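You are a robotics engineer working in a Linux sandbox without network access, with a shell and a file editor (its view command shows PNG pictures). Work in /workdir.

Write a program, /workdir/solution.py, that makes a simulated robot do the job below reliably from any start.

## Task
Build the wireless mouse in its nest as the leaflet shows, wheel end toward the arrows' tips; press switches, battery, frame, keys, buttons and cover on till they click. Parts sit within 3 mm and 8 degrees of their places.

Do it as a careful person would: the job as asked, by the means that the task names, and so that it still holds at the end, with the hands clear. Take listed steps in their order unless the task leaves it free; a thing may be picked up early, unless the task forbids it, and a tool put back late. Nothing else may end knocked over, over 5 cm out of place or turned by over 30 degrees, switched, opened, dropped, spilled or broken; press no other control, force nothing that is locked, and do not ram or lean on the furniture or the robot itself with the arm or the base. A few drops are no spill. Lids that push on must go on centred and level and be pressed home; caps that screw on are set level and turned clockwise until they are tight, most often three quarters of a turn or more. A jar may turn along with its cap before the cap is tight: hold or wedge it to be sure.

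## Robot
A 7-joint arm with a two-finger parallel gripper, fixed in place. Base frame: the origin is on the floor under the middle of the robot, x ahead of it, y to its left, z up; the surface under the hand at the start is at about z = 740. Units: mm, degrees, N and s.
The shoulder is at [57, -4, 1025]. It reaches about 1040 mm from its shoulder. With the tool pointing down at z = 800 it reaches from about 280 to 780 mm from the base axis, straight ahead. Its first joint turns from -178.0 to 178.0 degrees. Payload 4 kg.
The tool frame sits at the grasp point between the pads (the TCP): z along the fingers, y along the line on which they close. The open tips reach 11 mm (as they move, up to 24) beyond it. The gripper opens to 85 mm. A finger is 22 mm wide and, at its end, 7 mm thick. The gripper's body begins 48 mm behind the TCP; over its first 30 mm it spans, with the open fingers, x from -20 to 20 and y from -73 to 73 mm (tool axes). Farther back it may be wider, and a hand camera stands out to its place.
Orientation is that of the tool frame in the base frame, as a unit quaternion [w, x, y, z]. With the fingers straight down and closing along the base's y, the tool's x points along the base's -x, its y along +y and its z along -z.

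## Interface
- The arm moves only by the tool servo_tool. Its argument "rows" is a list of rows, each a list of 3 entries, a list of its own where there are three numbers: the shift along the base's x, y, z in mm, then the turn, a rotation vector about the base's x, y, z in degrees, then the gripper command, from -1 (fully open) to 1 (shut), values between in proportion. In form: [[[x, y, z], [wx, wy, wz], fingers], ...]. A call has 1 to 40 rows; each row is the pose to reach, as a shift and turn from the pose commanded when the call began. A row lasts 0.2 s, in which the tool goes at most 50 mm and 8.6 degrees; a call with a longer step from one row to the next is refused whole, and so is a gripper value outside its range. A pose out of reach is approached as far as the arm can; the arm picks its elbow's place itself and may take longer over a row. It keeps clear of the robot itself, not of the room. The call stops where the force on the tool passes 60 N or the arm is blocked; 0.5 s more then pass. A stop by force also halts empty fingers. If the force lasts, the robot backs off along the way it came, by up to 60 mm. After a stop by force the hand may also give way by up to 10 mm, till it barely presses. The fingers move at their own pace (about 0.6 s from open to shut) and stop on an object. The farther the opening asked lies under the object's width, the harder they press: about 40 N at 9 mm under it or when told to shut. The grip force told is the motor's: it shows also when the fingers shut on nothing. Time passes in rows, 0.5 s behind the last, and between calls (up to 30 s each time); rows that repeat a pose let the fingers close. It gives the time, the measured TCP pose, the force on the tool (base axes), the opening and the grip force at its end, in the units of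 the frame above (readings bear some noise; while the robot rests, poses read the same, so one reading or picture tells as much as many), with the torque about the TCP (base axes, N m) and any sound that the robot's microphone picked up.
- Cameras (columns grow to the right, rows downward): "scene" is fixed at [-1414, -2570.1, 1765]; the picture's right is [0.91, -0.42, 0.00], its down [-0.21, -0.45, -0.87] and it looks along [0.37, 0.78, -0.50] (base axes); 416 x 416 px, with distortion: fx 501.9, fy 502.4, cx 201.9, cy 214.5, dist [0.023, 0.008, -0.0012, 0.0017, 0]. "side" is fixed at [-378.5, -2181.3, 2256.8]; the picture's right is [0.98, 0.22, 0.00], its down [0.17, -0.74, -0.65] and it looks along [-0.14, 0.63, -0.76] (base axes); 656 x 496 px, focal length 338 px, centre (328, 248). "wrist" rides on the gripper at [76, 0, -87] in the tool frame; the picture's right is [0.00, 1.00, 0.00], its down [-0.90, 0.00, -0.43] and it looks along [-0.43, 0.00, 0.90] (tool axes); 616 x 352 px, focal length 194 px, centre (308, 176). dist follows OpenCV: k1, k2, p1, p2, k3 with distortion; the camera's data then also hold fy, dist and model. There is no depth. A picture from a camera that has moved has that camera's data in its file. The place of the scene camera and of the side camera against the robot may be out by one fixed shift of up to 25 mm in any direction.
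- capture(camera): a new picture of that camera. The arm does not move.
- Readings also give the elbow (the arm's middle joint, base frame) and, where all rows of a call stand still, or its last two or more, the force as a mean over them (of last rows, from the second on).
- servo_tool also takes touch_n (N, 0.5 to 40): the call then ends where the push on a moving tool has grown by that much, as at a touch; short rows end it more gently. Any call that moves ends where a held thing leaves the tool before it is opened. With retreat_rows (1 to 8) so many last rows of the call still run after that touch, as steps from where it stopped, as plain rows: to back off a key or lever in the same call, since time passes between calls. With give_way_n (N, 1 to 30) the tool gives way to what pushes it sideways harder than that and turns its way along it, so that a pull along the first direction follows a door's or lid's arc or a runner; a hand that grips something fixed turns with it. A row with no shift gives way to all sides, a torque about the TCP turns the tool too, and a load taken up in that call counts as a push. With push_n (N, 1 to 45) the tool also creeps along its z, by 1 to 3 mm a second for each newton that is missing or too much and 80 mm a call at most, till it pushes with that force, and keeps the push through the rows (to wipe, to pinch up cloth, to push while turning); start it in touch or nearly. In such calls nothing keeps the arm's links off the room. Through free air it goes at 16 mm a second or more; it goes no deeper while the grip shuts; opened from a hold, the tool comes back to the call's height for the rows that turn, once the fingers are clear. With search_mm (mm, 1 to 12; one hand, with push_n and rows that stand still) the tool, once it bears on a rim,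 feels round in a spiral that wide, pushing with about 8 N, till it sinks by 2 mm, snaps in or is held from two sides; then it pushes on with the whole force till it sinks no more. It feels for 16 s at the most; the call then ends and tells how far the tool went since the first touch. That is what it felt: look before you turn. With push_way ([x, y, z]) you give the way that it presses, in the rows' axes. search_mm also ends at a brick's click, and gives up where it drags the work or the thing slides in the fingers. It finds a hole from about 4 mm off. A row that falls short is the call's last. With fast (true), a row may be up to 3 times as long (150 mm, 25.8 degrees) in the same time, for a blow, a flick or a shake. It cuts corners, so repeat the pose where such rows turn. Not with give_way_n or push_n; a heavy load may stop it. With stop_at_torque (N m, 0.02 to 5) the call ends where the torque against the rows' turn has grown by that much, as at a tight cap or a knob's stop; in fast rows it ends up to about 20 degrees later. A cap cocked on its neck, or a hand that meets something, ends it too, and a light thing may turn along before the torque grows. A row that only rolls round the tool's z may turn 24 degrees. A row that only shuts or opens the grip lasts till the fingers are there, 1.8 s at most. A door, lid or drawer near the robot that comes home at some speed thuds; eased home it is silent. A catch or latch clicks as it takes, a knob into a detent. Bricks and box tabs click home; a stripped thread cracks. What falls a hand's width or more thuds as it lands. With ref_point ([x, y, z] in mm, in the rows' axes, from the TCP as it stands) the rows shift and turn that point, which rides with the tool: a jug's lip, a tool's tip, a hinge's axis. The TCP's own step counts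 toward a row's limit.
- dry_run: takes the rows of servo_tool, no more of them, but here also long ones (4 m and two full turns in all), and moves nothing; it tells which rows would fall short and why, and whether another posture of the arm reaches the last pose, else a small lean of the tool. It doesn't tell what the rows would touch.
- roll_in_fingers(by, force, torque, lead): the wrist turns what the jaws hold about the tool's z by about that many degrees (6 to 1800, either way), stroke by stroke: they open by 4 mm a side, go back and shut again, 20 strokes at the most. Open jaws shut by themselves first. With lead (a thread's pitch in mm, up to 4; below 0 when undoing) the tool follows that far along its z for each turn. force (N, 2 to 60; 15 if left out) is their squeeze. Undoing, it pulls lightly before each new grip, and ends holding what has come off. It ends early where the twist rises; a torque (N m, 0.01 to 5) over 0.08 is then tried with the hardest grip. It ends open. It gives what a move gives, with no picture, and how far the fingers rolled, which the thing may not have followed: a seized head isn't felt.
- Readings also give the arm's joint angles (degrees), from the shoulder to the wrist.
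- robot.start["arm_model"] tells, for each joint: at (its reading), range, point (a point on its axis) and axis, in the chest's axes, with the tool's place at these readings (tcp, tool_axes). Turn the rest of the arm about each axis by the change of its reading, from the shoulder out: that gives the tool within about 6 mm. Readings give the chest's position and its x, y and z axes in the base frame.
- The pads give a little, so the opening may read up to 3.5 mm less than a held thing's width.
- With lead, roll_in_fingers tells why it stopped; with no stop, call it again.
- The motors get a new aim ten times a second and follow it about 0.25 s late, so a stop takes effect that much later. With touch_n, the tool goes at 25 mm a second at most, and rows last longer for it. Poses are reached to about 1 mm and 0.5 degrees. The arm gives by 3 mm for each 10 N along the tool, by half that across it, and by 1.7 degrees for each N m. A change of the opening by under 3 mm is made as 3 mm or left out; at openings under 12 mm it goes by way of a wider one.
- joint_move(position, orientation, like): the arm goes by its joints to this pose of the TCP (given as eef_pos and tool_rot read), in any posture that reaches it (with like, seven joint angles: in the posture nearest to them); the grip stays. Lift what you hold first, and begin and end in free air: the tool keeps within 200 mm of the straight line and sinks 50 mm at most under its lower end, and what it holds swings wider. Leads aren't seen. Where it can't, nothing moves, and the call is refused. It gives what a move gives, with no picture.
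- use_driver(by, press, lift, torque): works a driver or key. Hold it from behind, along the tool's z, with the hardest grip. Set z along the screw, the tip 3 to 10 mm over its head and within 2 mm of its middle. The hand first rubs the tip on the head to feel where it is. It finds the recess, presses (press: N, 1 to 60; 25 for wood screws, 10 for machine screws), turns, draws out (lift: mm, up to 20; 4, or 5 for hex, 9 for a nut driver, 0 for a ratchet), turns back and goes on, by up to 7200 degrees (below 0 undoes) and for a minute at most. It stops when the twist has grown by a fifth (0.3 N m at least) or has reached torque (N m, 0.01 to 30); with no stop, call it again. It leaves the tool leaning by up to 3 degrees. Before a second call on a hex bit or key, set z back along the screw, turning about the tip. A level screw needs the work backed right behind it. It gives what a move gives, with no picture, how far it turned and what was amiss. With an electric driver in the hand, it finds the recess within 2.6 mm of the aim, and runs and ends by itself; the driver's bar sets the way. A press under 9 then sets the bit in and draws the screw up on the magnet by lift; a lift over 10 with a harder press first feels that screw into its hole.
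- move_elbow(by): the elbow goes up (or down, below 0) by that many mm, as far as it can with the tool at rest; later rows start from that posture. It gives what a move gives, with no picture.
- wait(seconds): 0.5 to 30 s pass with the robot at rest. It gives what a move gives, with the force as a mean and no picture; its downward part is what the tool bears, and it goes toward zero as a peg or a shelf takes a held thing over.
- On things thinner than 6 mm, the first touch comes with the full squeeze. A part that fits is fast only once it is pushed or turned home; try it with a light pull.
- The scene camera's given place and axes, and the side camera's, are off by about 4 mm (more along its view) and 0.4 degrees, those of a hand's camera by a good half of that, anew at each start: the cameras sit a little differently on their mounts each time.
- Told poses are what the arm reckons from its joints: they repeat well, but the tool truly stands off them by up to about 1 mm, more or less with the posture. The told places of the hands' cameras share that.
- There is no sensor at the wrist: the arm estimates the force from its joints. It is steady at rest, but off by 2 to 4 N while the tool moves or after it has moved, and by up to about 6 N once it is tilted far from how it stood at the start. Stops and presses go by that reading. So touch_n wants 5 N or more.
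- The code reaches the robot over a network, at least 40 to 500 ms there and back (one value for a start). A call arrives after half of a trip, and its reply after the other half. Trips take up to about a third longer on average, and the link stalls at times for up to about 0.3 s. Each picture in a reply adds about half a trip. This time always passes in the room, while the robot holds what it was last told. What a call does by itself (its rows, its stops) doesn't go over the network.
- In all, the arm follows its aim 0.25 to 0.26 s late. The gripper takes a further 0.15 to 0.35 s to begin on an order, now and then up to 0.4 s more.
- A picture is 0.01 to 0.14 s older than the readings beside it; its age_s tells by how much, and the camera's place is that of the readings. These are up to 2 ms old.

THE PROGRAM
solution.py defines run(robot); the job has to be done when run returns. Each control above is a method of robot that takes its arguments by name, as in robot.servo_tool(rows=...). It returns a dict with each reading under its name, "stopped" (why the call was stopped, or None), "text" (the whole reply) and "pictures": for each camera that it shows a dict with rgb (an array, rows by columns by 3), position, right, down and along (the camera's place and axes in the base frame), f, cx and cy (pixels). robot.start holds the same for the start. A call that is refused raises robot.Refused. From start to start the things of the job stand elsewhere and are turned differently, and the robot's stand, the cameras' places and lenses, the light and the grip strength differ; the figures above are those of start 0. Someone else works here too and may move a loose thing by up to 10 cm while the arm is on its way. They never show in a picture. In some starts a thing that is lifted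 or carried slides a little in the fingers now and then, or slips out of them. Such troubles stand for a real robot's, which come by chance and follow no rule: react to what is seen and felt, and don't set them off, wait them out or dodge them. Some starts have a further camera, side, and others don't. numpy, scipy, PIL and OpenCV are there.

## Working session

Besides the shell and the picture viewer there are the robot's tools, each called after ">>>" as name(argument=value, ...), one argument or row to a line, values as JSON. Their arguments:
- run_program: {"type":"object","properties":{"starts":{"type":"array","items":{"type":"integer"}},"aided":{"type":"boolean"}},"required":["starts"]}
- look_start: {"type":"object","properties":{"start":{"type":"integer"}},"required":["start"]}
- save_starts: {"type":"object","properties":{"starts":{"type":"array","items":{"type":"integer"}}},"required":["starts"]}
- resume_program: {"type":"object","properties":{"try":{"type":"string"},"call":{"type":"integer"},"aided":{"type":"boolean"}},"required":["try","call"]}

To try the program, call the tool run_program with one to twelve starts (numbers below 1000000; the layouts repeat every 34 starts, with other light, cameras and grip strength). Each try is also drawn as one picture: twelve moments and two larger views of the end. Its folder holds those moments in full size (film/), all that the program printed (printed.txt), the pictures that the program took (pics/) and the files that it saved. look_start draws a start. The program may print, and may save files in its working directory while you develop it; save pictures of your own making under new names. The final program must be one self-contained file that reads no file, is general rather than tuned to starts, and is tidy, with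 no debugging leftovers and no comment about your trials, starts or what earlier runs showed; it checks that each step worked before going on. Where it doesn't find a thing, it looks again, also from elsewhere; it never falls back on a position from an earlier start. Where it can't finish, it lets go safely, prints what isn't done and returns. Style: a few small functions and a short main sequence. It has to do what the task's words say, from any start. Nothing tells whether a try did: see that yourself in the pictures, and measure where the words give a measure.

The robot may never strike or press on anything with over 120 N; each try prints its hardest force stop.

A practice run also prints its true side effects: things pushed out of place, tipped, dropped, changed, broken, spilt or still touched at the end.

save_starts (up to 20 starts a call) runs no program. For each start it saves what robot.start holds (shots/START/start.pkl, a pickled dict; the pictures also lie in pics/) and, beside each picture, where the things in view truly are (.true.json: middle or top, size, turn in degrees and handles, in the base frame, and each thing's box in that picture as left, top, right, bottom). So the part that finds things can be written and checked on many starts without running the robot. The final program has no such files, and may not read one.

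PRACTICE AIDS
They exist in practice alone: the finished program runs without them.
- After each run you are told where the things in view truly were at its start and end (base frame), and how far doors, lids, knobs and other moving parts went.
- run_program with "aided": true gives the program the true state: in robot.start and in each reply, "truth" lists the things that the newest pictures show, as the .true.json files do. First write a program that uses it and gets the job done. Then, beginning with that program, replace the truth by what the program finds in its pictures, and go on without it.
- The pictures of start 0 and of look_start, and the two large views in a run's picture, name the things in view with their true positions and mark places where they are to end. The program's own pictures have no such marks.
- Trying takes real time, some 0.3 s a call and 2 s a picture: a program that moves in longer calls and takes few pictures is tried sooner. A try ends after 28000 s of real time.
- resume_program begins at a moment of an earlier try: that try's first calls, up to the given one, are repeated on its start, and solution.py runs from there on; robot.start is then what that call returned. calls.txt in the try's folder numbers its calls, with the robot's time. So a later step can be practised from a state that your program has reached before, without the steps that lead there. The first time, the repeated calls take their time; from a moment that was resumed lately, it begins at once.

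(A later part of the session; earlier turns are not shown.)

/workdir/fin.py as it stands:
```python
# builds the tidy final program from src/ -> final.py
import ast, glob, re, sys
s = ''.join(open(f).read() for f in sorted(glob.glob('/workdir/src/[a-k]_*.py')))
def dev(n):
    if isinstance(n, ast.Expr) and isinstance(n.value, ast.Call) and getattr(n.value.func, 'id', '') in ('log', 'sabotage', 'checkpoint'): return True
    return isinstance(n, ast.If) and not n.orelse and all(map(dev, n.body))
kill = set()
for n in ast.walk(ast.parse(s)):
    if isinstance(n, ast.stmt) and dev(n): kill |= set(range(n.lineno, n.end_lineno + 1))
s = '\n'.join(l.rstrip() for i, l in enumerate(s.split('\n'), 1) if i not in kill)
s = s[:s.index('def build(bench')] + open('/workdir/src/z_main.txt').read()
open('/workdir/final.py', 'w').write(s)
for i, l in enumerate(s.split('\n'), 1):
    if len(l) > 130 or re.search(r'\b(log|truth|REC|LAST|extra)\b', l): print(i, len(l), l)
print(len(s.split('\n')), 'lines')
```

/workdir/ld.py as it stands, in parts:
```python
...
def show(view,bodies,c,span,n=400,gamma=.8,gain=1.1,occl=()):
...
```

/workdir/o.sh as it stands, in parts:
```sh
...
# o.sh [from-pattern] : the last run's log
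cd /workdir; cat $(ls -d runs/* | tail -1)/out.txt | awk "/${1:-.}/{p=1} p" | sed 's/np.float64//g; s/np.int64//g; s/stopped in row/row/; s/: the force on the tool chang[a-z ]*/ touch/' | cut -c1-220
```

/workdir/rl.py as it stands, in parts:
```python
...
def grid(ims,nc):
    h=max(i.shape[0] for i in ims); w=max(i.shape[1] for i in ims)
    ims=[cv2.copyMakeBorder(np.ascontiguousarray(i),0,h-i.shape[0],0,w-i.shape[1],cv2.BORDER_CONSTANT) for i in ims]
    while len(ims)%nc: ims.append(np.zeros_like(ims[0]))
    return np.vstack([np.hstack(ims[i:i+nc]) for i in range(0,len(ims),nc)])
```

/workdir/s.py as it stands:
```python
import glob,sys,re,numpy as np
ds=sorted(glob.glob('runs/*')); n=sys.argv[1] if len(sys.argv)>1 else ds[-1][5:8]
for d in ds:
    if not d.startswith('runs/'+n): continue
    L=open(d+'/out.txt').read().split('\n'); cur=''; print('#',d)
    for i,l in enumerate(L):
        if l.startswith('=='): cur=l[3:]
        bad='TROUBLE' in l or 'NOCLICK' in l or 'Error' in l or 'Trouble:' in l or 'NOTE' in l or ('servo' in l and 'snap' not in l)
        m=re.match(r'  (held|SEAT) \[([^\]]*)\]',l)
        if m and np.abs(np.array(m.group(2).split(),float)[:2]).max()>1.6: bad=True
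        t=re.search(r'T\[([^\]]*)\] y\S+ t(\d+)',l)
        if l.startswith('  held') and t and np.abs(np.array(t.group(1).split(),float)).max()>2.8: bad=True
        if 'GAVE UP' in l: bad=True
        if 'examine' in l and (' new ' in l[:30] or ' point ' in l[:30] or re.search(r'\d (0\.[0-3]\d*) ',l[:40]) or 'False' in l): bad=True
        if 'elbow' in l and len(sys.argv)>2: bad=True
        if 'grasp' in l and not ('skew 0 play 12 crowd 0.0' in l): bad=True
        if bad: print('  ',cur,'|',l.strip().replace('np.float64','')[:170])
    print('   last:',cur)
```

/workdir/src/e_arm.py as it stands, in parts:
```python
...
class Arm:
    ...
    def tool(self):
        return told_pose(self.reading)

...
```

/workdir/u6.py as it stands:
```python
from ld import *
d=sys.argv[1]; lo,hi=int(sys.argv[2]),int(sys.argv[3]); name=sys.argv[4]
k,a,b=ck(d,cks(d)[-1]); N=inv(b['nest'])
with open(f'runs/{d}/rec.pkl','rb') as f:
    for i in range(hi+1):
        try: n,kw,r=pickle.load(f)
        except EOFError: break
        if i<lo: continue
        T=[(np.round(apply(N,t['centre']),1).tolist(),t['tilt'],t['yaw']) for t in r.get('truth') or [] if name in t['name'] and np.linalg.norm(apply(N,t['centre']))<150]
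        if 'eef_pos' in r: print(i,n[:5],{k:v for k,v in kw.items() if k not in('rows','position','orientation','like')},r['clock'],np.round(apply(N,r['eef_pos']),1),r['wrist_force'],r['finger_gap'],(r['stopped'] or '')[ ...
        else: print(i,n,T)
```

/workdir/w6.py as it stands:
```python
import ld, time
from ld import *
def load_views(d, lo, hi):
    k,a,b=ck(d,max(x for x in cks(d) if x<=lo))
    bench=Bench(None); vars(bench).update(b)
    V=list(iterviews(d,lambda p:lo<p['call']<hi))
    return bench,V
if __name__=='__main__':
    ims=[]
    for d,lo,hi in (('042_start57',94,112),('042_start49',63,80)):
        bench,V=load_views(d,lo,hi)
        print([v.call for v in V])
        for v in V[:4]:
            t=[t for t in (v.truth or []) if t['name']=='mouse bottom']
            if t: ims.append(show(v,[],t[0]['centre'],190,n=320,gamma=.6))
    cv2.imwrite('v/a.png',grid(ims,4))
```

>>> run_program(
  starts=[68,69,71,72,73,74,75,78,79,81,82,83],
  aided=true,
)

```text
start 68: the program ran to its end; ended at 3292 s after 1857 calls; force stops 0; side effects: none; picture: runs/043_start68/film.png
truly, at the start (base frame, mm): mouse bottom middle [510.0, 145.0, 749.0], turned 113.0 degrees; sensor lens middle [459.0, 3.0, 746.0], turned -115.0 degrees; mouse board middle [547.0, 258.0, 757.0], turned -62.0 degrees; brass weight middle [296.0, -267.0, 747.0], turned -128.0 degrees; micro switch middle [370.0, 338.0, 743.0], turned 28.0 degrees; battery pack middle [745.0, -314.0, 746.0], turned -8.0 degrees; mouse frame middle [564.0, -85.0, 748.0], turned -90.0 degrees; speed key middle [383.0, -223.0, 743.0], turned 13.0 degrees; left mouse button middle [674.0, -210.0, 748.0], turned -45.0 degrees; right mouse button middle [358.0, -40.0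, 748.0], turned -69.0 degrees; palm cover middle [572.0, -198.0, 748.0], turned -76.0 degrees; board rest middle [540.0, 254.0, 746.0], turned -62.0 degrees; mouse leaflet middle [814.0, 50.0, 873.0], turned -87.0 degrees
truly, at the end (base frame, mm): mouse bottom middle [585.0, 30.0, 759.0], turned -90.0 degrees; scroll wheel middle [619.0, 30.0, 766.0], turned -1.0 degrees; brass weight middle [548.0, 44.0, 759.0], turned 155.0 degrees; brass weight middle [548.0, 30.0, 759.0], turned -116.0 degrees; battery pack middle [564.0, 30.0, 759.0], turned -90.0 degrees; mouse frame middle [585.0, 30.0, 766.0], turned -90.0 degrees; speed key middle [598.0, 30.0, 778.0], turned -91.0 degrees; right mouse button middle [358.0, -40.0, 748.0], turned -69.0 degrees; palm cover middle [572.0, -198.0, 748.0], turned -76.0 degrees; board rest middle [594.0, -385.0, 746.0], turned -90.0 degrees; red ball middle [699.0, -385.0, 765.0], turned -90.0 degrees; roller holder middle [619.0, -490.0, 748.0], turned -90.0 degrees; mouse leaflet middle [814.0, 50.0, 873.0], turned -87.0 degrees
Stopped: the key couldn't be fitted: it is out of reach. Not fitted: key, left button, right button, cover

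start 69: the program ran to its end; ended at 1279 s after 637 calls; force stops 0; side effects: none; picture: runs/043_start69/film.png
truly, at the start (base frame, mm): mouse bottom middle [446.0, 172.0, 749.0], turned -3.0 degrees; sensor lens middle [639.0, 162.0, 746.0], turned 16.0 degrees; mouse board middle [575.0, 209.0, 757.0], turned -69.0 degrees; scroll wheel middle [690.0, 261.0, 758.0], turned -17.0 degrees; brass weight middle [615.0, 113.0, 747.0], turned 78.0 degrees; brass weight middle [599.0, -260.0, 747.0], turned -154.0 degrees; micro switch middle [527.0, 67.0, 743.0], turned -46.0 degrees; micro switch middle [575.0, 274.0, 743.0], turned -130.0 degrees; battery pack middle [538.0, -198.0, 746.0], turned -134.0 degrees; mouse frame middle [386.0, -107.0, 748.0], turned -49.0 degrees; speed key middle [588.0, -326.0, 743.0], turned 126.0 degrees; left mouse button middle [679.0, 102.0, 748.0], turned 122.0 degrees; right mouse button middle [466.0, -296.0, 748.0], turned -46.0 degrees; palm cover middle [418.0, 21.0, 748.0], turned -138.0 degrees; mouse leaflet middle [861.0, -16.0, 873.0], turned -87.0 degrees; trackball board middle [594.0, -435.0, 757.0], turned -90.0 degrees
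truly, at the end (base frame, mm): mouse bottom middle [585.0, -20.0, 759.0], turned -90.0 degrees; scroll wheel middle [618.0, -20.0, 766.0], turned 0.0 degrees; brass weight middle [548.0, -20.0, 759.0], turned -38.0 degrees; brass weight middle [548.0, -6.0, 759.0], turned 166.0 degrees; brass weight middle [548.0, -34.0, 759.0], turned 149.0 degrees; battery pack middle [563.0, -20.0, 759.0], turned -90.0 degrees; mouse frame middle [585.0, -20.0, 766.0], turned -90.0 degrees; speed key middle [587.0, -20.0, 778.0], turned -90.0 degrees; speed key middle [598.0, -20.0, 778.0], turned 91.0 degrees; left mouse button middle [609.0, -3.0, 778.0], turned -91.0 degrees; right mouse button middle [609.0, -37.0, 778.0], turned -90.0 degrees; palm cover middle [554.0, -20.0, 779.0], turned -91.0 degrees; board rest middle [568.0, 206.0, 746.0], turned -69.0 degrees; wheel stand middle [690.0, 261.0, 750.0], turned -106.0 degrees; mouse leaflet middle [861.0, -16.0, 873.0], turned -87.0 degrees
The mouse is built.

start 71: the program ran to its end; ended at 1471 s after 754 calls; force stops 0; side effects: none; picture: runs/043_start71/film.png
truly, at the start (base frame, mm): mouse bottom middle [373.0, 384.0, 749.0], turned 126.0 degrees; sensor lens middle [496.0, 519.0, 746.0], turned -25.0 degrees; mouse board middle [395.0, 561.0, 757.0], turned -60.0 degrees; scroll wheel middle [336.0, 736.0, 758.0], turned 41.0 degrees; micro switch middle [221.0, 598.0, 743.0], turned 105.0 degrees; battery pack middle [828.0, 239.0, 746.0], turned -66.0 degrees; mouse frame middle [624.0, 307.0, 748.0], turned 166.0 degrees; left mouse button middle [828.0, 435.0, 748.0], turned -137.0 degrees; right mouse button middle [661.0, 52.0, 748.0], turned 156.0 degrees; palm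 cover middle [419.0, 230.0, 748.0], turned -149.0 degrees; board rest middle [388.0, 557.0, 746.0], turned -60.0 degrees
truly, at the end (base frame, mm): mouse bottom middle [533.0, 435.0, 759.0], turned -45.0 degrees; mouse frame middle [533.0, 435.0, 766.0], turned -45.0 degrees; left mouse button middle [538.0, 464.0, 778.0], turned -46.0 degrees; right mouse button middle [562.0, 440.0, 778.0], turned -44.0 degrees; palm cover middle [512.0, 413.0, 779.0], turned -45.0 degrees; board rest middle [388.0, 557.0, 746.0], turned -60.0 degrees
The mouse is built.

start 72: the program ran to its end; ended at 1374 s after 757 calls; force stops 0; side effects: none; picture: runs/043_start72/film.png
truly, at the start (base frame, mm): mouse bottom middle [273.0, 425.0, 749.0], turned -87.0 degrees; sensor lens middle [253.0, 705.0, 746.0], turned -71.0 degrees; mouse board middle [227.0, 544.0, 757.0], turned -28.0 degrees; scroll wheel middle [282.0, 633.0, 758.0], turned 71.0 degrees; micro switch middle [275.0, 736.0, 743.0], turned 97.0 degrees; battery pack middle [493.0, 167.0, 746.0], turned 163.0 degrees; mouse frame middle [457.0, 359.0, 748.0], turned -22.0 degrees; speed key middle [413.0, 149.0, 743.0], turned 142.0 degrees; speed key middle [432.0, 613.0, 743.0], turned 76.0 degrees; left mouse button middle [596.0, 332.0, 748.0], turned 15.0 degrees; right mouse button middle [592.0, 450.0, 748.0], turned -19.0 degrees; palm cover middle [569.0, 248.0, 748.0], turned 38.0 degrees; board rest middle [224.0, 537.0, 746.0], turned -28.0 degrees; wheel stand middle [282.0, 633.0, 750.0], turned -19.0 degrees
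truly, at the end (base frame, mm): mouse bottom middle [427.0, 470.0, 759.0], turned -45.0 degrees; mouse board middle [439.0, 481.0, 763.0], turned -46.0 degrees; brass weight middle [392.0, 454.0, 759.0], turned 42.0 degrees; brass weight middle [401.0, 444.0, 759.0], turned -157.0 degrees; brass weight middle [411.0, 434.0, 759.0], turned 116.0 degrees; battery pack middle [412.0, 455.0, 759.0], turned 135.0 degrees; mouse frame middle [427.0, 470.0, 766.0], turned -45.0 degrees; left mouse button middle [432.0, 499.0, 778.0], turned -46.0 degrees; right mouse button middle [456.0, 475.0, 778.0], turned -45.0 degrees; palm cover middle [405.0, 449.0, 779.0], turned -45.0 degrees; board rest middle [224.0, 537.0, 746.0], turned -28.0 degrees; wheel stand middle [282.0, 633.0, 750.0], turned -19.0 degrees
The mouse is built.

start 73: the program ran to its end; ended at 1385 s after 707 calls; force stops 0; side effects: none; picture: runs/043_start73/film.png
truly, at the start (base frame, mm): mouse bottom middle [400.0, -112.0, 749.0], turned 117.0 degrees; sensor lens middle [405.0, 308.0, 746.0], turned 80.0 degrees; mouse board middle [467.0, 131.0, 757.0], turned -83.0 degrees; scroll wheel middle [603.0, 294.0, 758.0], turned -25.0 degrees; brass weight middle [614.0, -158.0, 747.0], turned 99.0 degrees; brass weight middle [538.0, -251.0, 747.0], turned -130.0 degrees; micro switch middle [362.0, 275.0, 743.0], turned 128.0 degrees; micro switch middle [404.0, 232.0, 743.0], turned -62.0 degrees; battery pack middle [524.0, -303.0, 746.0], turned 108.0 degrees; mouse frame middle [628.0, -74.0, 748.0], turned -91.0 degrees; speed key middle [393.0, 9.0, 743.0], turned -106.0 degrees; speed key middle [528.0, -176.0, 743.0], turned -104.0 degrees; left mouse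 button middle [434.0, -349.0, 748.0], turned 81.0 degrees; right mouse button middle [634.0, -264.0, 748.0], turned -146.0 degrees; palm cover middle [294.0, -221.0, 748.0], turned -48.0 degrees; board rest middle [459.0, 130.0, 746.0], turned -83.0 degrees
truly, at the end (base frame, mm): mouse bottom middle [535.0, 30.0, 759.0], turned -90.0 degrees; scroll wheel middle [568.0, 30.0, 766.0], turned 0.0 degrees; brass weight middle [498.0, 30.0, 759.0], turned 29.0 degrees; brass weight middle [498.0, 16.0, 759.0], turned 149.0 degrees; battery pack middle [513.0, 30.0, 759.0], turned 90.0 degrees; mouse frame middle [535.0, 30.0, 766.0], turned -90.0 degrees; speed key middle [548.0, 30.0, 778.0], turned -90.0 degrees; speed key middle [536.0, 30.0, 778.0], turned -90.0 degrees; left mouse button middle [559.0, 47.0, 778.0], turned -90.0 degrees; right mouse button middle [558.0, 13.0, 778.0], turned -89.0 degrees; palm cover middle [504.0, 30.0, 779.0], turned -90.0 degrees; board rest middle [459.0, 130.0, 746.0], turned -83.0 degrees; wheel stand middle [603.0, 294.0, 750.0], turned -115.0 degrees; mouse leaflet middle [819.0, -5.0, 873.0], turned -95.0 degrees
The mouse is built.

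start 74: the program ran to its end; ended at 1534 s after 748 calls; force stops 0; side effects: none; picture: runs/043_start74/film.png
truly, at the start (base frame, mm): mouse bottom middle [436.0, 44.0, 749.0], turned 5.0 degrees; sensor lens middle [571.0, 264.0, 746.0], turned 166.0 degrees; mouse board middle [637.0, 133.0, 757.0], turned -68.0 degrees; scroll wheel middle [505.0, 196.0, 758.0], turned 5.0 degrees; brass weight middle [481.0, -127.0, 747.0], turned -90.0 degrees; brass weight middle [642.0, -151.0, 747.0], turned 94.0 degrees; battery pack middle [656.0, -331.0, 746.0], turned -16.0 degrees; mouse frame middle [564.0, -135.0, 748.0], turned -90.0 degrees; speed key middle [450.0, -150.0, 743.0], turned 86.0 degrees; left mouse button middle [696.0, -142.0, 748.0], turned -179.0 degrees; right mouse button middle [333.0, -318.0, 748.0], turned 171.0 degrees; palm cover middle [384.0, -210.0, 748.0], turned -53.0 degrees; wheel stand middle [505.0, 196.0, 750.0], turned -85.0 degrees; board rest middle [630.0, 130.0, 746.0], turned -68.0 degrees
truly, at the end (base frame, mm): mouse bottom middle [585.0, -20.0, 759.0], turned -90.0 degrees; scroll wheel middle [618.0, -20.0, 766.0], turned 0.0 degrees; brass weight middle [548.0, -20.0, 759.0], turned -111.0 degrees; brass weight middle [548.0, -34.0, 759.0], turned -160.0 degrees; battery pack middle [563.0, -20.0, 759.0], turned 90.0 degrees; mouse frame middle [585.0, -20.0, 766.0], turned -90.0 degrees; speed key middle [598.0, -20.0, 778.0], turned -91.0 degrees; speed key middle [587.0, -20.0, 778.0], turned -89.0 degrees; left mouse button middle [609.0, -3.0, 778.0], turned -91.0 degrees; right mouse button middle [609.0, -37.0, 778.0], turned -90.0 degrees; palm cover middle [554.0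, -20.0, 779.0], turned -90.0 degrees; wheel stand middle [505.0, 196.0, 750.0], turned -85.0 degrees; board rest middle [630.0, 130.0, 746.0], turned -68.0 degrees; mouse leaflet middle [880.0, -27.0, 873.0], turned -92.0 degrees
The mouse is built.

start 75: the program ran to its end; ended at 1396 s after 744 calls; force stops 0; side effects: none; picture: runs/043_start75/film.png
truly, at the start (base frame, mm): mouse bottom middle [473.0, 444.0, 749.0], turned -47.0 degrees; mouse board middle [417.0, 559.0, 757.0], turned -15.0 degrees; brass weight middle [581.0, 289.0, 747.0], turned 149.0 degrees; brass weight middle [640.0, 352.0, 747.0], turned -87.0 degrees; brass weight middle [702.0, 287.0, 747.0], turned -77.0 degrees; micro switch middle [599.0, 467.0, 743.0], turned 142.0 degrees; micro switch middle [374.0, 357.0, 743.0], turned -27.0 degrees; battery pack middle [538.0, 199.0, 746.0], turned 13.0 degrees; mouse frame middle [626.0, 151.0, 748.0], turned 128.0 degrees; speed key middle [711.0, 199.0, 743.0], turned -80.0 degrees; speed key middle [809.0, 290.0, 743.0], turned 172.0 degrees; left mouse button middle [719.0, 88.0, 748.0], turned 124.0 degrees; right mouse button middle [741.0, 321.0, 748.0], turned -136.0 degrees; palm cover middle [463.0, 179.0, 748.0], turned -141.0 degrees; trackball board middle [834.0, 77.0, 757.0], turned -45.0 degrees; board rest middle [834.0, 77.0, 746.0], turned -45.0 degrees
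truly, at the end (base frame, mm): mouse bottom middle [533.0, 364.0, 759.0], turned -45.0 degrees; mouse board middle [545.0, 375.0, 763.0], turned -45.0 degrees; brass weight middle [498.0, 348.0, 759.0], turned 67.0 degrees; brass weight middle [508.0, 338.0, 759.0], turned -165.0 degrees; brass weight middle [517.0, 329.0, 759.0], turned -141.0 degrees; battery pack middle [518.0, 349.0, 759.0], turned -45.0 degrees; mouse frame middle [533.0, 364.0, 766.0], turned -45.0 degrees; left mouse button middle [538.0, 393.0, 778.0], turned -46.0 degrees; right mouse button middle [562.0, 369.0, 778.0], turned -44.0 degrees; palm cover middle [512.0, 342.0, 779.0], turned -45.0 degrees; wheel stand middle [301.0, 540.0, 750.0], turned -53.0 degrees; board rest middle [415.0, 551.0, 746.0], turned -15.0 degrees
The mouse is built.

start 78: the program ran to its end; ended at 1482 s after 745 calls; force stops 0; side effects: none; picture: runs/043_start78/film.png
truly, at the start (base frame, mm): mouse bottom middle [394.0, 10.0, 749.0], turned 138.0 degrees; sensor lens middle [415.0, 166.0, 746.0], turned 140.0 degrees; mouse board middle [667.0, 66.0, 757.0], turned -57.0 degrees; scroll wheel middle [706.0, 190.0, 758.0], turned 7.0 degrees; brass weight middle [556.0, -313.0, 747.0], turned -89.0 degrees; brass weight middle [463.0, -167.0, 747.0], turned 20.0 degrees; brass weight middle [721.0, -363.0, 747.0], turned 19.0 degrees; mouse frame middle [620.0, -302.0, 748.0], turned -178.0 degrees; speed key middle [658.0, -212.0, 743.0], turned -110.0 degrees; speed key middle [704.0, -243.0, 743.0], turned -113.0 degrees; left mouse button middle [505.0, -362.0, 748.0], turned 122.0 degrees; right mouse button middle [496.0, -210.0, 748.0], turned 108.0 degrees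; palm cover middle [406.0, -230.0, 748.0], turned -167.0 degrees; board rest middle [660.0, 62.0, 746.0], turned -57.0 degrees; wheel stand middle [706.0, 190.0, 750.0], turned -83.0 degrees
truly, at the end (base frame, mm): mouse bottom middle [585.0, -120.0, 759.0], turned -90.0 degrees; scroll wheel middle [618.0, -120.0, 766.0], turned 1.0 degrees; brass weight middle [548.0, -120.0, 759.0], turned -158.0 degrees; brass weight middle [548.0, -134.0, 759.0], turned -94.0 degrees; battery pack middle [563.0, -120.0, 759.0], turned 90.0 degrees; mouse frame middle [585.0, -120.0, 766.0], turned -90.0 degrees; speed key middle [598.0, -120.0, 778.0], turned -92.0 degrees; speed key middle [587.0, -120.0, 778.0], turned -91.0 degrees; left mouse button middle [609.0, -103.0, 778.0], turned -91.0 degrees; right mouse button middle [609.0, -137.0, 778.0], turned -89.0 degrees; palm cover middle [554.0, -120.0, 779.0], turned -90.0 degrees; board rest middle [660.0, 62.0, 746.0], turned -57.0 degrees; wheel stand middle [706.0, 190.0, 750.0], turned -83.0 degrees; mouse leaflet middle [870.0, -124.0, 873.0], turned -88.0 degrees
The mouse is built.

start 79: the program ran to its end; ended at 1582 s after 780 calls; force stops 0; side effects: none; picture: runs/043_start79/film.png
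truly, at the start (base frame, mm): mouse bottom middle [467.0, 232.0, 749.0], turned 72.0 degrees; mouse board middle [428.0, 60.0, 757.0], turned -63.0 degrees; scroll wheel middle [606.0, 112.0, 758.0], turned 23.0 degrees; battery pack middle [509.0, -285.0, 746.0], turned -104.0 degrees; mouse frame middle [409.0, -63.0, 748.0], turned 129.0 degrees; left mouse button middle [651.0, -279.0, 748.0], turned 149.0 degrees; right mouse button middle [693.0, -404.0, 748.0], turned -93.0 degrees; palm cover middle [534.0, -413.0, 748.0], turned 0.0 degrees
truly, at the end (base frame, mm): mouse bottom middle [585.0, -120.0, 759.0], turned -90.0 degrees; scroll wheel middle [618.0, -120.0, 766.0], turned 0.0 degrees; brass weight middle [548.0, -120.0, 759.0], turned -155.0 degrees; brass weight middle [548.0, -135.0, 759.0], turned -143.0 degrees; brass weight middle [548.0, -106.0, 759.0], turned -121.0 degrees; battery pack middle [563.0, -120.0, 759.0], turned -90.0 degrees; mouse frame middle [585.0, -120.0, 766.0], turned -90.0 degrees; speed key middle [598.0, -120.0, 778.0], turned -91.0 degrees; speed key middle [587.0, -120.0, 778.0], turned -90.0 degrees; left mouse button middle [609.0, -103.0, 778.0], turned -90.0 degrees; right mouse button middle [609.0, -137.0, 778.0], turned -89.0 degrees; palm cover middle [554.0, -120.0, 779.0], turned -91.0 degrees; board rest middle [421.0, 56.0, 746.0], turned -63.0 degrees; wheel stand middle [606.0, 112.0, 750.0], turned -67.0 degrees; mouse leaflet middle [831.0, -118.0, 873.0], turned -88.0 degrees
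The mouse is built.

start 81: the program ran to its end; ended at 1378 s after 698 calls; force stops 0; side effects: none; picture: runs/043_start81/film.png
truly, at the start (base frame, mm): mouse bottom middle [298.0, 334.0, 749.0], turned -33.0 degrees; mouse board middle [385.0, 490.0, 757.0], turned -79.0 degrees; brass weight middle [524.0, 125.0, 747.0], turned -56.0 degrees; brass weight middle [328.0, 272.0, 747.0], turned -32.0 degrees; brass weight middle [574.0, 503.0, 747.0], turned -73.0 degrees; micro switch middle [451.0, 532.0, 743.0], turned 153.0 degrees; battery pack middle [634.0, 318.0, 746.0], turned -54.0 degrees; mouse frame middle [475.0, 229.0, 748.0], turned 29.0 degrees; speed key middle [647.0, 232.0, 743.0], turned 10.0 degrees; speed key middle [558.0, 326.0, 743.0], turned 109.0 degrees; left mouse button middle [715.0, 284.0, 748.0], turned 105.0 degrees; right mouse button middle [712.0, 203.0, 748.0], turned -134.0 degrees; palm cover middle [446.0, 66.0, 748.0], turned -6.0 degrees; trackball board middle [798.0, 113.0, 757.0], turned -45.0 degrees; board rest middle [798.0, 113.0, 746.0], turned -45.0 degrees
truly, at the end (base frame, mm): mouse bottom middle [498.0, 400.0, 759.0], turned -45.0 degrees; mouse board middle [510.0, 411.0, 763.0], turned -46.0 degrees; brass weight middle [481.0, 364.0, 759.0], turned -129.0 degrees; brass weight middle [472.0, 374.0, 759.0], turned -128.0 degrees; brass weight middle [462.0, 384.0, 759.0], turned -3.0 degrees; battery pack middle [483.0, 385.0, 759.0], turned -46.0 degrees; mouse frame middle [498.0, 400.0, 766.0], turned -45.0 degrees; speed key middle [499.0, 401.0, 778.0], turned -45.0 degrees; left mouse button middle [503.0, 428.0, 778.0], turned -46.0 degrees; right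 mouse button middle [527.0, 404.0, 778.0], turned -45.0 degrees; palm cover middle [476.0, 378.0, 779.0], turned -45.0 degrees; board rest middle [377.0, 488.0, 746.0], turned -79.0 degrees; wheel stand middle [269.0, 644.0, 750.0], turned -47.0 degrees; mouse leaflet middle [700.0, 560.0, 873.0], turned -42.0 degrees
The mouse is built.

start 82: the program ran to its end; ended at 1281 s after 670 calls; force stops 0; side effects: none; picture: runs/043_start82/film.png
truly, at the start (base frame, mm): mouse bottom middle [564.0, 95.0, 749.0], turned -90.0 degrees; sensor lens middle [547.0, -143.0, 746.0], turned -2.0 degrees; mouse board middle [625.0, 180.0, 757.0], turned -88.0 degrees; scroll wheel middle [699.0, 266.0, 758.0], turned 7.0 degrees; brass weight middle [647.0, -270.0, 747.0], turned -43.0 degrees; brass weight middle [504.0, -123.0, 747.0], turned 159.0 degrees; brass weight middle [589.0, -323.0, 747.0], turned 123.0 degrees; micro switch middle [480.0, 31.0, 743.0], turned 134.0 degrees; micro switch middle [681.0, 70.0, 743.0], turned -109.0 degrees; mouse frame middle [409.0, 125.0, 748.0], turned 166.0 degrees; speed key middle [733.0, 54.0, 743.0], turned -53.0 degrees; left mouse button middle [634.0, -163.0, 748.0], turned -107.0 degrees; right mouse button middle [560.0, -245.0, 748.0], turned -22.0 degrees; palm cover middle [369.0, -79.0, 748.0], turned -105.0 degrees; trackball board middle [594.0, -435.0, 757.0], turned -90.0 degrees; board rest middle [594.0, -435.0, 746.0], turned -90.0 degrees
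truly, at the end (base frame, mm): mouse bottom middle [585.0, -20.0, 759.0], turned -90.0 degrees; mouse board middle [600.0, -20.0, 763.0], turned -90.0 degrees; scroll wheel middle [618.0, -20.0, 766.0], turned 0.0 degrees; brass weight middle [548.0, -20.0, 759.0], turned -96.0 degrees; brass weight middle [548.0, -6.0, 759.0], turned 81.0 degrees; brass weight middle [548.0, -34.0, 759.0], turned 76.0 degrees; battery pack middle [563.0, -20.0, 759.0], turned 90.0 degrees; mouse frame middle [585.0, -20.0, 766.0], turned -90.0 degrees; speed key middle [598.0, -20.0, 778.0], turned -90.0 degrees; speed key middle [587.0, -20.0, 778.0], turned 90.0 degrees; left mouse button middle [609.0, -3.0, 778.0], turned -91.0 degrees; right mouse button middle [609.0, -37.0, 778.0], turned -89.0 degrees; palm cover middle [554.0, -20.0, 779.0], turned -91.0 degrees; board rest middle [617.0, 180.0, 746.0], turned -88.0 degrees; mouse leaflet middle [878.0, -48.0, 873.0], turned -85.0 degrees
The mouse is built.

start 83: the program ran to its end; ended at 1280 s after 697 calls; force stops 0; side effects: none; picture: runs/043_start83/film.png
truly, at the start (base frame, mm): mouse bottom middle [500.0, 136.0, 749.0], turned -90.0 degrees; sensor lens middle [381.0, 320.0, 746.0], turned 10.0 degrees; mouse board middle [576.0, 261.0, 757.0], turned -55.0 degrees; brass weight middle [480.0, -74.0, 747.0], turned -63.0 degrees; brass weight middle [541.0, -325.0, 747.0], turned 140.0 degrees; brass weight middle [438.0, -240.0, 747.0], turned 102.0 degrees; micro switch middle [416.0, 191.0, 743.0], turned 75.0 degrees; battery pack middle [412.0, -173.0, 746.0], turned -66.0 degrees; mouse frame middle [353.0, 80.0, 748.0], turned -72.0 degrees; speed key middle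 [462.0, -173.0, 743.0], turned -141.0 degrees; speed key middle [698.0, -248.0, 743.0], turned -46.0 degrees; left mouse button middle [442.0, -341.0, 748.0], turned 84.0 degrees; right mouse button middle [305.0, -149.0, 748.0], turned 102.0 degrees; palm cover middle [570.0, -120.0, 748.0], turned -162.0 degrees; board rest middle [570.0, 257.0, 746.0], turned -55.0 degrees; mouse leaflet middle [787.0, 68.0, 873.0], turned -93.0 degrees
truly, at the end (base frame, mm): mouse bottom middle [535.0, 30.0, 759.0], turned -90.0 degrees; scroll wheel middle [568.0, 30.0, 766.0], turned 0.0 degrees; brass weight middle [498.0, 16.0, 759.0], turned 72.0 degrees; brass weight middle [498.0, 30.0, 759.0], turned 47.0 degrees; battery pack middle [513.0, 30.0, 759.0], turned -90.0 degrees; mouse frame middle [535.0, 30.0, 766.0], turned -90.0 degrees; speed key middle [548.0, 30.0, 778.0], turned -90.0 degrees; speed key middle [537.0, 30.0, 778.0], turned -90.0 degrees; left mouse button middle [559.0, 47.0, 778.0], turned -91.0 degrees; right mouse button middle [559.0, 13.0, 778.0], turned -89.0 degrees; palm cover middle [504.0, 30.0, 779.0], turned -90.0 degrees; board rest middle [570.0, 257.0, 746.0], turned -55.0 degrees; mouse leaflet middle [787.0, 68.0, 873.0], turned -93.0 degrees
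The mouse is built.
```

```bash
cd /workdir; python s.py 043 | grep -v "grasp skew\|joint_move" | cut -c1-190 | awk '/start68/{s=1} /start69/{s=0} !s' ; echo; awk '/== key/{p=1} p' runs/043_start68/out.txt | sed 's/np.int64//g' | cut -c1-180 | grep -v "grip t\|base" | head -64
```

```text
# runs/043_start69
   last: cover call 598
# runs/043_start71
   bottom call 48 | TROUBLE 61 it slipped out of the fingers t 111.1 in nest [ 0.31 -4.8  45.49]
   bottom call 48 | NOTE stays
   key call 530 | TROUBLE 541 it slipped out of the fingers t 1046.8 in nest [246.44 -81.72 100.79]
   left button call 608 | TROUBLE 615 the fingers missed it t 1193.5 in nest [214.55 205.09  11.9 ]
   last: cover call 718
# runs/043_start72
   switch call 128 | servo [8, 3] [ 0.3  0.2 -2.6]  [-1.0, -3.5, 8.4] 12.7 [('the tool went since the first touch', [0.2, 0.4, -1.1])]
   switch call 128 | NOTE SEARCH [-0.15  1.05  1.93] None
   switch call 185 | TROUBLE 190 it has been moved t 357.6 in nest [-293.64   80.41   41.48]
   frame call 474 | NOTE survey
   last: cover call 715
# runs/043_start73
   switch call 124 | TROUBLE 159 it slipped out of the fingers t 306.4 in nest [-210.99   -0.74   74.02]
   switch call 124 | servo [8, 3] [0. 0. 0.] stopped in row 2: it sank and bears again, or [0.4, 1.1, -0.1] 12.8 [('the tool went since the first touch', [-1.0, -2.4, -1.1])]
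   switch call 124 | NOTE SEARCH [ 1.92 -0.08  2.68] stopped in row 2: it sank and bears again, or is held from two sides; the commanded pose is now the measured one
   key call 473 | NOTE SEARCH [0.2  1.24 0.98] stopped in row 2: it sank and bears again, or is held from two sides; the commanded pose is now the measured one
   key call 521 | TROUBLE 536 it slipped out of the fingers t 1050.5 in nest [243.53 -27.49  99.93]
   last: cover call 667
# runs/043_start74
   lens call 74 | examine lens point 2 0.46 True False [639.54 112.26 753.27] -243.15 -1.0 T[  68.5 -151.7    1. ] y-49 t0 z[740.0, 753.0]
   switch call 202 | TROUBLE 213 it slipped out of the fingers t 444.0 in nest [-273.64   38.73  111.34]
   wheel call 309 | examine wheel point 2 0.3 True True [626.25 140.55 759.37] 29.57 1.0 T[121.3 -55.5   1.4] y25 t90 z[743.0, 773.0]
   key call 463 | examine key point 2 0.62 False True [ 442.63 -152.87  744.12] 18.57 -0.0 T[-0.2 -0.5  1.1] y-67 t90 z[740.0, 747.0]
   key call 463 | NOTE survey
   key call 463 | examine key point 2 0.69 True True [ 457.09 -148.01  744.12] -161.78 -0.0 T[-0.1 -0.4  1.1] y112 t90 z[740.0, 747.0]
   key call 539 | examine key point 2 0.64 False True [ 684.86 -209.98  744.12] -215.95 0.0 T[-0.3 -0.6  1.1] y8 t90 z[740.0, 747.0]
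   key call 539 | NOTE survey
   right button call 660 | examine right button point 1 0.56 True True [ 332.27 -317.94  740.77] -190.36 1.0 T[-0.5  0.1  0.7] y-1 t0 z[740.0, 756.0]
   right button call 660 | TROUBLE 669 the fingers missed it t 1371.6 in nest [ 294.61 -250.46   20.03]
   last: cover call 710
# runs/043_start75
   lens call 72 | examine lens point 2 0.43 True False [395.18 556.25 752.56] 75.04 -1.0 T-
   switch call 134 | PRESSED [0.89 0.41 1.21] NOCLICK
   switch call 134 | PRESSED [0.39 0.01 1.41] NOCLICK
   wheel call 315 | examine wheel point 1 0.46 True True [399.01 556.86 758.66] 76.7 1.0 T[98.  16.9  0.7] y41 t90 z[743.0, 773.0]
   wheel call 315 | TROUBLE 320 it has been moved t 602.8 in nest [-231.72   41.29   63.24]
   wheel call 315 | examine wheel point 2 0.29 True True [410.79 553.69 758.66] -103.87 1.0 T[109.8  13.7   0.7] y-140 t90 z[743.0, 773.0]
   wheel call 315 | examine wheel new 2 0.29 True True [427.61 549.01 758.66] 77.25 1.0 T[126.6   9.    0.7] y41 t90 z[743.0, 773.0]
   wheel call 315 | examine wheel point 2 0.28 True True [398.9  555.86 752.96] -103.65 1.0 T[97.9 15.9 -5. ] y-140 t90 z[743.0, 773.0]
   last: cover call 704
# runs/043_start78
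   switch call 121 | PRESSED [ 0.6  -0.38  1.34] NOCLICK
   wheel call 288 | examine wheel point 1 0.48 True True [670.37  47.36 758.83] 38.94 1.0 T[ -35.6 -142.6    0.8] y32 t90 z[743.0, 773.0]
   wheel call 288 | TROUBLE 295 the fingers missed it t 588.5 in nest [-167.8    85.88   37.36]
   wheel call 288 | examine wheel point 2 0.38 True True [666.77  47.49 758.83] 41.27 1.0 T-
   wheel call 288 | examine wheel new 2 0.38 True True [657.39  65.29 753.13] -142.28 1.0 T-
   wheel call 288 | TROUBLE 309 it has been moved t 616.1 in nest [-186.27   73.65   58.36]
   wheel call 288 | examine wheel point 2 0.36 True True [656.    67.91 753.13] 41.32 1.0 T-
   wheel call 288 | examine wheel new 2 0.37 True True [668.3   75.64 753.13] -142.75 1.0 T-
   wheel call 288 | examine wheel point 2 0.38 True True [669.65  48.54 758.83] -153.93 1.0 T-
   wheel call 288 | TROUBLE 327 it has been moved t 650.3 in nest [-169.1    85.78   63.06]
   wheel call 288 | examine wheel point 2 0.39 True True [670.7   37.91 753.13] -59.02 1.0 T-
   wheel call 288 | TROUBLE 343 the fingers missed it t 679.5 in nest [-158.6    86.9    31.56]
   wheel call 288 | examine wheel point 2 0.35 True True [670.71  37.15 753.13] -237.15 1.0 T-
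   wheel call 288 | examine wheel new 2 0.36 True True [657.47  63.58 753.13] -140.14 1.0 T-
   wheel call 288 | examine wheel point 2 0.37 True True [671.1   47.88 758.83] -151.98 1.0 T-
   last: cover call 707
# runs/043_start79
   switch call 114 | PRESSED [ 0.44 -0.31  1.22] NOCLICK
   switch call 193 | TROUBLE 204 it slipped out of the fingers t 415.2 in nest [-345.33    2.82   35.43]
   switch call 193 | TROUBLE 231 it slipped out of the fingers t 483.4 in nest [-290.21  -13.7    35.63]
   frame call 485 | servo [] [-9.12 -4.41  2.66]  [-18.0, -0.4, 11.2] 57.6
   frame call 485 | servo [] [-7.44 -5.59  4.41]  [-13.4, -3.3, 10.3] 57.2
   frame call 485 | held [ 0.1 -0.1 -0. ] [-0.06 -0.05 -0.25] 0.25 slid 14.6 0.34 T[19.8 -0.  -3.1] y1 t33 z[767.0, 843.0]
   frame call 485 | TROUBLE 499 it has slid in the fingers t 1005.4 in nest [ 2.78 -3.94 65.54]
   frame call 485 | servo [] [ 7.26  5.91 -4.29]  [0.7, 1.1, -1.7] 56.8
   last: cover call 744
# runs/043_start81
   switch call 177 | TROUBLE 209 it slipped out of the fingers t 410.8 in nest [-83.9    8.    73.99]
   last: cover call 660
# runs/043_start82
   board call 96 | servo [8, 3] [0. 0. 0.] stopped in row 2: it sank and bears again, or [0.5, 1.1, -0.5] 13.9 [('the tool went since the first touch', [-1.8, -0.1, 0.4])]
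   board call 96 | NOTE SEARCH [ 0.1  -0.53  0.02] stopped in row 2: it sank and bears again, or is held from two sides; the commanded pose is now the measured one
   frame call 406 | held [ 0.48 -0.28  0.  ] [-0.05 -0.04 -0.38] 0.36 slid -12.54 0.4 T[ 0.5 -0.   7.8] y0 t10 z[745.0, 781.0]
   frame call 406 | held [ 0.31  0.08 -0.02] [ 0.08 -0.21 -0.31] 0.34 slid -12.01 0.39 T[0.9 0.6 7.1] y0 t11 z[777.0, 814.0]
   frame call 406 | servo [8, 3] [-0.4  0.9 -8.3]  [5.1, -1.8, 8.1] 57.6 [('the tool went since the first touch', [-1.2, 0.5, -0.3])]
   frame call 406 | NOTE SEARCH [-0.43 -0.15  6.31] None
   frame call 406 | held [0.2  0.05 0.  ] [-0.01 -0.15  0.86] 0.35 slid -9.97 0.37 T[0.4 0.6 4.8] y0 t1 z[789.0, 806.0]
   frame call 406 | servo [8, 3] [-1.2  0.6 -0.5]  [2.8, -3.9, 9.2] 57.6 [('the tool went since the first touch', [-1.2, 0.5, -0.2])]
   frame call 406 | NOTE SEARCH [-0.35 -0.15  6.42] None
   frame call 406 | TROUBLE 432 it won't go into its place t 820.0 in nest [-0.43 -5.56 61.29]
   last: cover call 634
# runs/043_start83
   bottom call 50 | NOTE survey
   battery call 393 | TROUBLE 404 it slipped out of the fingers t 713.6 in nest [ 15.24 -25.07  72.93]
   last: cover call 661

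== key call 485
  examine key blob 1 0.71 True True [ 794.72 -205.95  744.03] -198.03 0.0 T[0.5 1.4 1. ] y-81 t90 z[740.0, 747.0]
  white [ 0.   -0.08]
  grasp skew -24 play 12 crowd 0.0 [750.25  63.93  30.  ] 15.1
  TROUBLE 492 the fingers missed it t 1034.4 in nest [238.33 196.56  18.62]
  changed [(0), (0)]
  examine key blob 2 0.71 True True [ 803.77 -178.09  744.03] -205.14 0.0 T[-0.1  1.1  1. ] y12 t90 z[740.0, 747.0]
  white [ 0.   -0.02]
  TROUBLE 504 it is out of reach t 1057.1 in nest [308.15 121.09  62.52]
  changed [(0), (0)]
  examine key point 2 0.02 False False [ 726.69 -283.94  744.98] -123.47 0.0 T-
  examine key blob 2 0.76 True True [ 790.37 -171.83  744.03] -24.65 -0.0 T[0.2 1.  1. ] y-168 t90 z[740.0, 747.0]
  white [0. 0.]
  examine key blob 1 0.67 True True [ 387.22 -215.7   744.03] -117.21 -0.0 T[0.8 0.6 1. ] y-130 t90 z[740.0, 747.0]
  white [0.49 0.  ]
  grasp skew 0 play 12 crowd 0.0 [394.29 -81.07 -12.  ] 8.6
  spot [ 540.   -264.    740.68] 25 68
  examine key blob 2 0.66 True True [ 538.42 -262.99  740.68] -186.4 1.0 T[0.4 1.  0.2] y-4 t0 z[740.0, 755.0]
  white [1.08 0.  ]
  grasp skew 0 play 12 crowd 0.0 [543.73 -68.15  -0.  ] 6.7
  held [-1.69 -0.03 -0.  ] [-0.02  0.02  0.12] 0.81 slid -13.59 0.75 T[ 0.7  1.9 -2.2] y-1 t0 z[764.0, 780.0]
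  held [ 0.08 -0.04  0.  ] [ 0.01  0.02 -0.41] 0.87 slid 6.46 0.79 T[-1.4  0.8 -1.7] y-1 t0 z[797.0, 812.0]
  DEPTH [-0.04  0.86  1.07]
  SEAT [0.08 1.02 0.54] -1.53 0.78 T[ 0.7  1.  -0.3] y-0 t0 z[771.0, 787.0]
  TOP 1.39
    servo [32] [0. 0. 0.] stopped in row 22: the force on the tool chan [-0.9, -0.2, 4.9] 0.0 [('heard', 'snap')]
  PRESSED [ 0.2   0.02 -0.41] CLICK
== key call 572
  examine key blob 2 0.46 True True [ 789.59 -172.24  744.98] 87.34 0.0 T[ 198.5 -205.3  -33. ] y178 t0 z[770.0, 786.0]
  white [0. 0.]
  TROUBLE 576 it is out of reach t 1213.5 in nest [138.7  136.14  62.52]
  changed [(0), (0)]
  examine key point 2 0.64 False False [ 728.8  -103.34  744.98] 41.45 -0.0 T[ 130.3 -125.8  -33. ] y132 t0 z[770.0, 786.0]
  examine key new 2 0.13 False False [ 773.52 -179.82  744.98] -134.31 0.0 T[ 171.  -203.8  -33. ] y-43 t0 z[770.0, 786.0]
  examine key blob 2 0.71 True True [ 790.38 -171.62  744.03] -25.89 -0.0 T[0.2 1.1 1. ] y-169 t90 z[740.0, 747.0]
  white [0. 0.]
  NOTE survey
  examine key blob 2 0.78 True True [ 790.44 -171.88  744.03] -24.35 -0.0 T[0.3 1.  1. ] y-167 t90 z[740.0, 747.0]
  white [0. 0.]
  NOTE survey
  examine key blob 2 0.72 True True [ 803.99 -178.34  744.03] -205.93 -0.0 T[0.2 1.  1. ] y11 t90 z[740.0, 747.0]
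  white [0. 0.]
  examine key point 2 0.59 False False [730.43 -91.64 744.03] -86.54 -0.0 T[ 132.9 -129.2  -34. ] y4 t0 z[770.0, 786.0]
  examine key new 2 0.44 False False [ 732.61 -111.73  740.68] -47.71 1.0 T[ 134.6 -141.7  -29.8] y43 t0 z[770.0, 786.0]
  examine key point 2 0.02 False False [ 536.86 -263.32  744.03] -103.72 0.0 T-
  examine key point 2 0.01 False False [ 707.49 -271.81  744.03] -47.57 0.0 T[ 114.6 -307.4  -34. ] y43 t0 z[770.0, 786.0]
  examine key blob 2 0.69 True True [ 803.93 -178.2   744.03] -205.9 -0.0 T[0.1 1.1 1. ] y11 t90 z[740.0, 747.0]
  white [ 0.   -0.04]
  TROUBLE 671 it is out of reach t 1373.3 in nest [308.65 121.09  62.82]
  changed [(43), (0)]
  examine key point 2 0.02 False False [ 714.92 -294.01  744.03] -255.42 -0.0 T[ 115.  -316.7  -34. ] y-164 t0 z[770.0, 786.0]
  examine key blob 2 0.71 True True [ 803.91 -178.07  744.03] -204.71 -0.0 T[0.1 1.1 1. ] y12 t90 z[740.0, 747.0]
  white [0. 0.]
  NOTE survey
  examine key blob 2 0.78 True True [ 790.36 -171.7   744.03] -24.31 -0.0 T[0.2 1.2 1. ] y-167 t90 z[740.0, 747.0]
  white [0. 0.]
  NOTE survey
  examine key blob 2 0.77 True True [ 803.96 -178.31  744.03] -205.17 -0.0 T[0.1 0.9 1. ] y12 t90 z[740.0, 747.0]
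  white [0. 0.]
  examine key point 2 0.01 False False [ 715.82 -285.4   740.68] -197.55 1.0 T[ 117.8 -315.4  -29.8] y-107 t0 z[770.0, 786.0]
  examine key point 2 0.54 False False [ 730.74 -118.65  744.98] -266.85 -0.0 T[ 132.3 -141.1  -33. ] y-176 t0 z[770.0, 786.0]
  examine key point 2 0.01 False False [ 536.72 -251.2   740.68] -11.66 1.0 T-
  examine key point 2 0.01 False False [ 719.27 -288.64  744.03] -197.45 0.0 T[ 114.1 -316.4  -34. ] y-106 t0 z[770.0, 786.0]
  examine key blob 2 0.71 True True [ 803.89 -178.1   744.03] -204.56 -0.0 T[0. 1. 1.] y12 t90 z[740.0, 747.0]
```

```bash
cd /workdir && for s in 75 78 79 69 71; do echo "# $s"; awk '/== switch/{n++} n==1' runs/043_start$s/out.txt | grep "held\|DEPTH\|SEAT\|TOP\|PRESSED\|servo" | cut -c1-150 | tail -9; done; echo; for f in runs/039*/out.txt; do awk '/== switch/{n++} n==1' $f | grep "TOP" | tr '\n' ' '; echo; done
```

```text
# 75
  DEPTH [-0.07  0.51  2.3 ]
  SEAT [ 0.64 -0.24  1.2 ] 6.12 0.71 T[-0.2 -0.1  0.2] y-178 t0 z[761.0, 768.0]
  TOP 1.51
  PRESSED [0.89 0.41 1.21] NOCLICK
  TOP 1.71
  PRESSED [0.39 0.01 1.41] NOCLICK
  TOP 1.51
    servo [38] [0. 0. 0.] stopped in row 28: the force on the tool chan [-2.6, 0.0, 5.4] 0.0 [('heard', 'snap')]
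  PRESSED [0.39 0.21 0.31] CLICK
# 78
  held [-0.3   0.02  0.  ] [-0.   -0.01  0.21] 0.72 slid -2.62 0.77 T[-0.  -0.6 -0.8] y-179 t0 z[763.0, 770.0]
  held [-0.06 -0.08  0.  ] [-0.02 -0.01  0.01] 0.62 slid -4.01 0.64 T[-0.2 -0.6  0.1] y180 t1 z[784.0, 791.0]
  DEPTH [-0.15  0.01  2.45]
  SEAT [0.3  0.66 1.62] 0.97 0.81 T[-0.7 -0.4  0.8] y180 t0 z[761.0, 768.0]
  TOP 1.54
  PRESSED [ 0.6  -0.38  1.34] NOCLICK
  TOP 1.64
    servo [32] [0. 0. 0.] stopped in row 21: the force on the tool chan [-2.4, 0.8, 3.0] 0.0 [('heard', 'snap')]
  PRESSED [-0.7  -0.48 -0.06] CLICK
# 79
  held [ 0.05 -0.08  0.  ] [-0.01 -0.    0.22] 0.8 slid 11.45 0.82 T[-0.4  0.6 -1. ] y180 t0 z[763.0, 770.0]
  held [-0.17 -0.04  0.  ] [-0.02  0.01  0.89] 0.68 slid -6.1 0.71 T[-0.2 -0.  -0.7] y179 t0 z[784.0, 792.0]
  DEPTH [-0.09  0.2   2.56]
  SEAT [0.29 0.24 1.1 ] 3.51 0.81 T[-0.1 -0.3 -0. ] y-179 t0 z[761.0, 768.0]
  TOP 1.42
  PRESSED [ 0.44 -0.31  1.22] NOCLICK
  TOP 1.42
    servo [32] [0. 0. 0.] stopped in row 22: the force on the tool chan [1.6, 1.5, 3.7] 0.0 [('heard', 'snap')]
  PRESSED [ 0.34 -0.01  0.42] CLICK
# 69
  held [0.07 0.26 0.  ] [ 0.02 -0.01  0.21] 0.72 slid 14.02 0.72 T[ 0.4 -0.   0. ] y180 t0 z[763.0, 770.0]
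  held [-0.01  0.13  0.  ] [ 0.01 -0.01  0.09] 0.78 slid -5.35 0.8 T[0.1 0.1 0.4] y179 t0 z[784.0, 791.0]
  DEPTH [-0.1   0.6   1.84]
  SEAT [0.32 0.95 1.57] 0.56 0.75 T[ 0.1 -0.2  0.8] y180 t0 z[761.0, 768.0]
  TOP 1.47
    servo [32] [0. 0. 0.] stopped in row 22: the force on the tool chan [-1.5, -0.9, 5.0] 0.0 [('heard', 'snap')]
  PRESSED [0.34 0.31 0.07] CLICK
# 71
  held [-0.68 -0.21 -0.  ] [-0.02  0.01 -0.26] 0.7 slid -2.41 0.66 T[-0.8  0.1 -1.4] y-180 t0 z[763.0, 770.0]
  held [-0.19 -0.19  0.  ] [-0.02 -0.   -0.06] 0.88 slid -2.46 0.89 T[-1.1  0.8 -0.8] y-179 t1 z[784.0, 792.0]
  DEPTH [0.05 0.07 2.62]
  SEAT [ 0.39 -0.07  0.62] 0.41 0.75 T[-0.2  0.2 -0.3] y179 t0 z[761.0, 768.0]
  TOP 1.57
    servo [32] [0. 0. 0.] stopped in row 26: the force on the tool chan [0.3, -0.7, 3.3] 0.0 [('heard', 'snap')]
  PRESSED [1.02 0.95 0.17] CLICK

  TOP 1.38 [0.55 0.46 0.98] NOCLICK   TOP 1.28 [-0.55 -0.14 -0.02] CLICK 
  TOP 1.6 [0.49 0.32 0.1 ] CLICK 
  TOP 1.42 [ 0.18 -0.61  0.22] CLICK 
  TOP 1.59 [0.79 0.5  0.19] CLICK 
  TOP 1.76 [1.03 0.54 0.46] CLICK 
  TOP 1.47 [0.98 0.81 0.17] CLICK 
  TOP 1.61 [0.69 0.04 0.01] CLICK 
  TOP 1.5 [ 0.7  -1.04  0.3 ] CLICK 
  TOP 1.27 [ 0.98 -0.44  0.17] CLICK 
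  TOP 1.38 [ 0.5   0.38 -0.12] CLICK 
  TOP 1.6 [-0.06  0.02  0.4 ] CLICK 
```

```bash
cd /workdir && cat > w8.py <<'EOF'
from w6 import *
bench,V=load_views('043_start68',485,506)
print([(v.call,np.round(v.tool[:3,3])) for v in V])
ims=[show(v,[],[797,-188,744],130,n=320,gamma=.8) for v in V if v.call not in (497,499)]
cv2.imwrite('v/a.png',grid(ims[:8],4))
for v in V: print(v.call,[(t['centre'],t['yaw']) for t in v.truth if t['name']=='speed key' and t['centre'][0]>700])
print([t for t in V[0].truth if 'leaflet' in t['name']])
EOF
python w8.py; python u6.py 043_start68 488 494 'speed key' | cut -c1-200
```

```text
[(487, array([ 736., -191.,  813.])), (490, array([ 782., -206.,  795.])), (498, array([529.,  75., 807.])), (500, array([604.,  74., 806.])), (502, array([ 731., -193.,  814.])), (504, array([ 706., -277.,  814.]))]
487 [([787.0, -205.0, 743.0], -117.0)]
490 [([787.0, -205.0, 743.0], -117.0)]
498 []
500 []
502 [([797.0, -176.0, 743.0], 143.0)]
504 [([797.0, -176.0, 743.0], 143.0)]
[{'name': 'mouse leaflet', 'centre': [814.0, 50.0, 873.0], 'size': [420.0, 193.0, 265.0], 'yaw': -87.0, 'tilt': 0, 'foot_top_z': [740.0, 1005.0]}, {'name': 'trackball leaflet', 'centre': [908.0, -610.0, 873.0], 'size': [420.0, 193.0, 265.0], 'yaw': -90.0, 'tilt': 0, 'foot_top_z': [740.0, 1005.0]}]
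488 servo {} 1025.2 [223.1 151.1  62.9] [-0.3, 1.3, 0.7] 33.6   []
489 servo {} 1028.8 [237.8 196.5  44.3] [-1.4, -1.0, 2.0] 33.6   []
490 capture []
491 servo {'touch_n': 7} 1032.4 [238.2 196.5  18.4] [-0.1, -0.7, 0.4] 33.6   []
492 servo {} 1034.4 [238.3 196.6  18.6] [0.8, -0.4, 1.3] 0.0   []
493 servo {} 1036.2 [238.3 196.6  18.7] [0.8, -0.3, 1.4] 8.0   []
494 servo {} 1038.1 [238.2 196.6  43.1] [-1.0, -0.4, 0.3] 8.0   []
```

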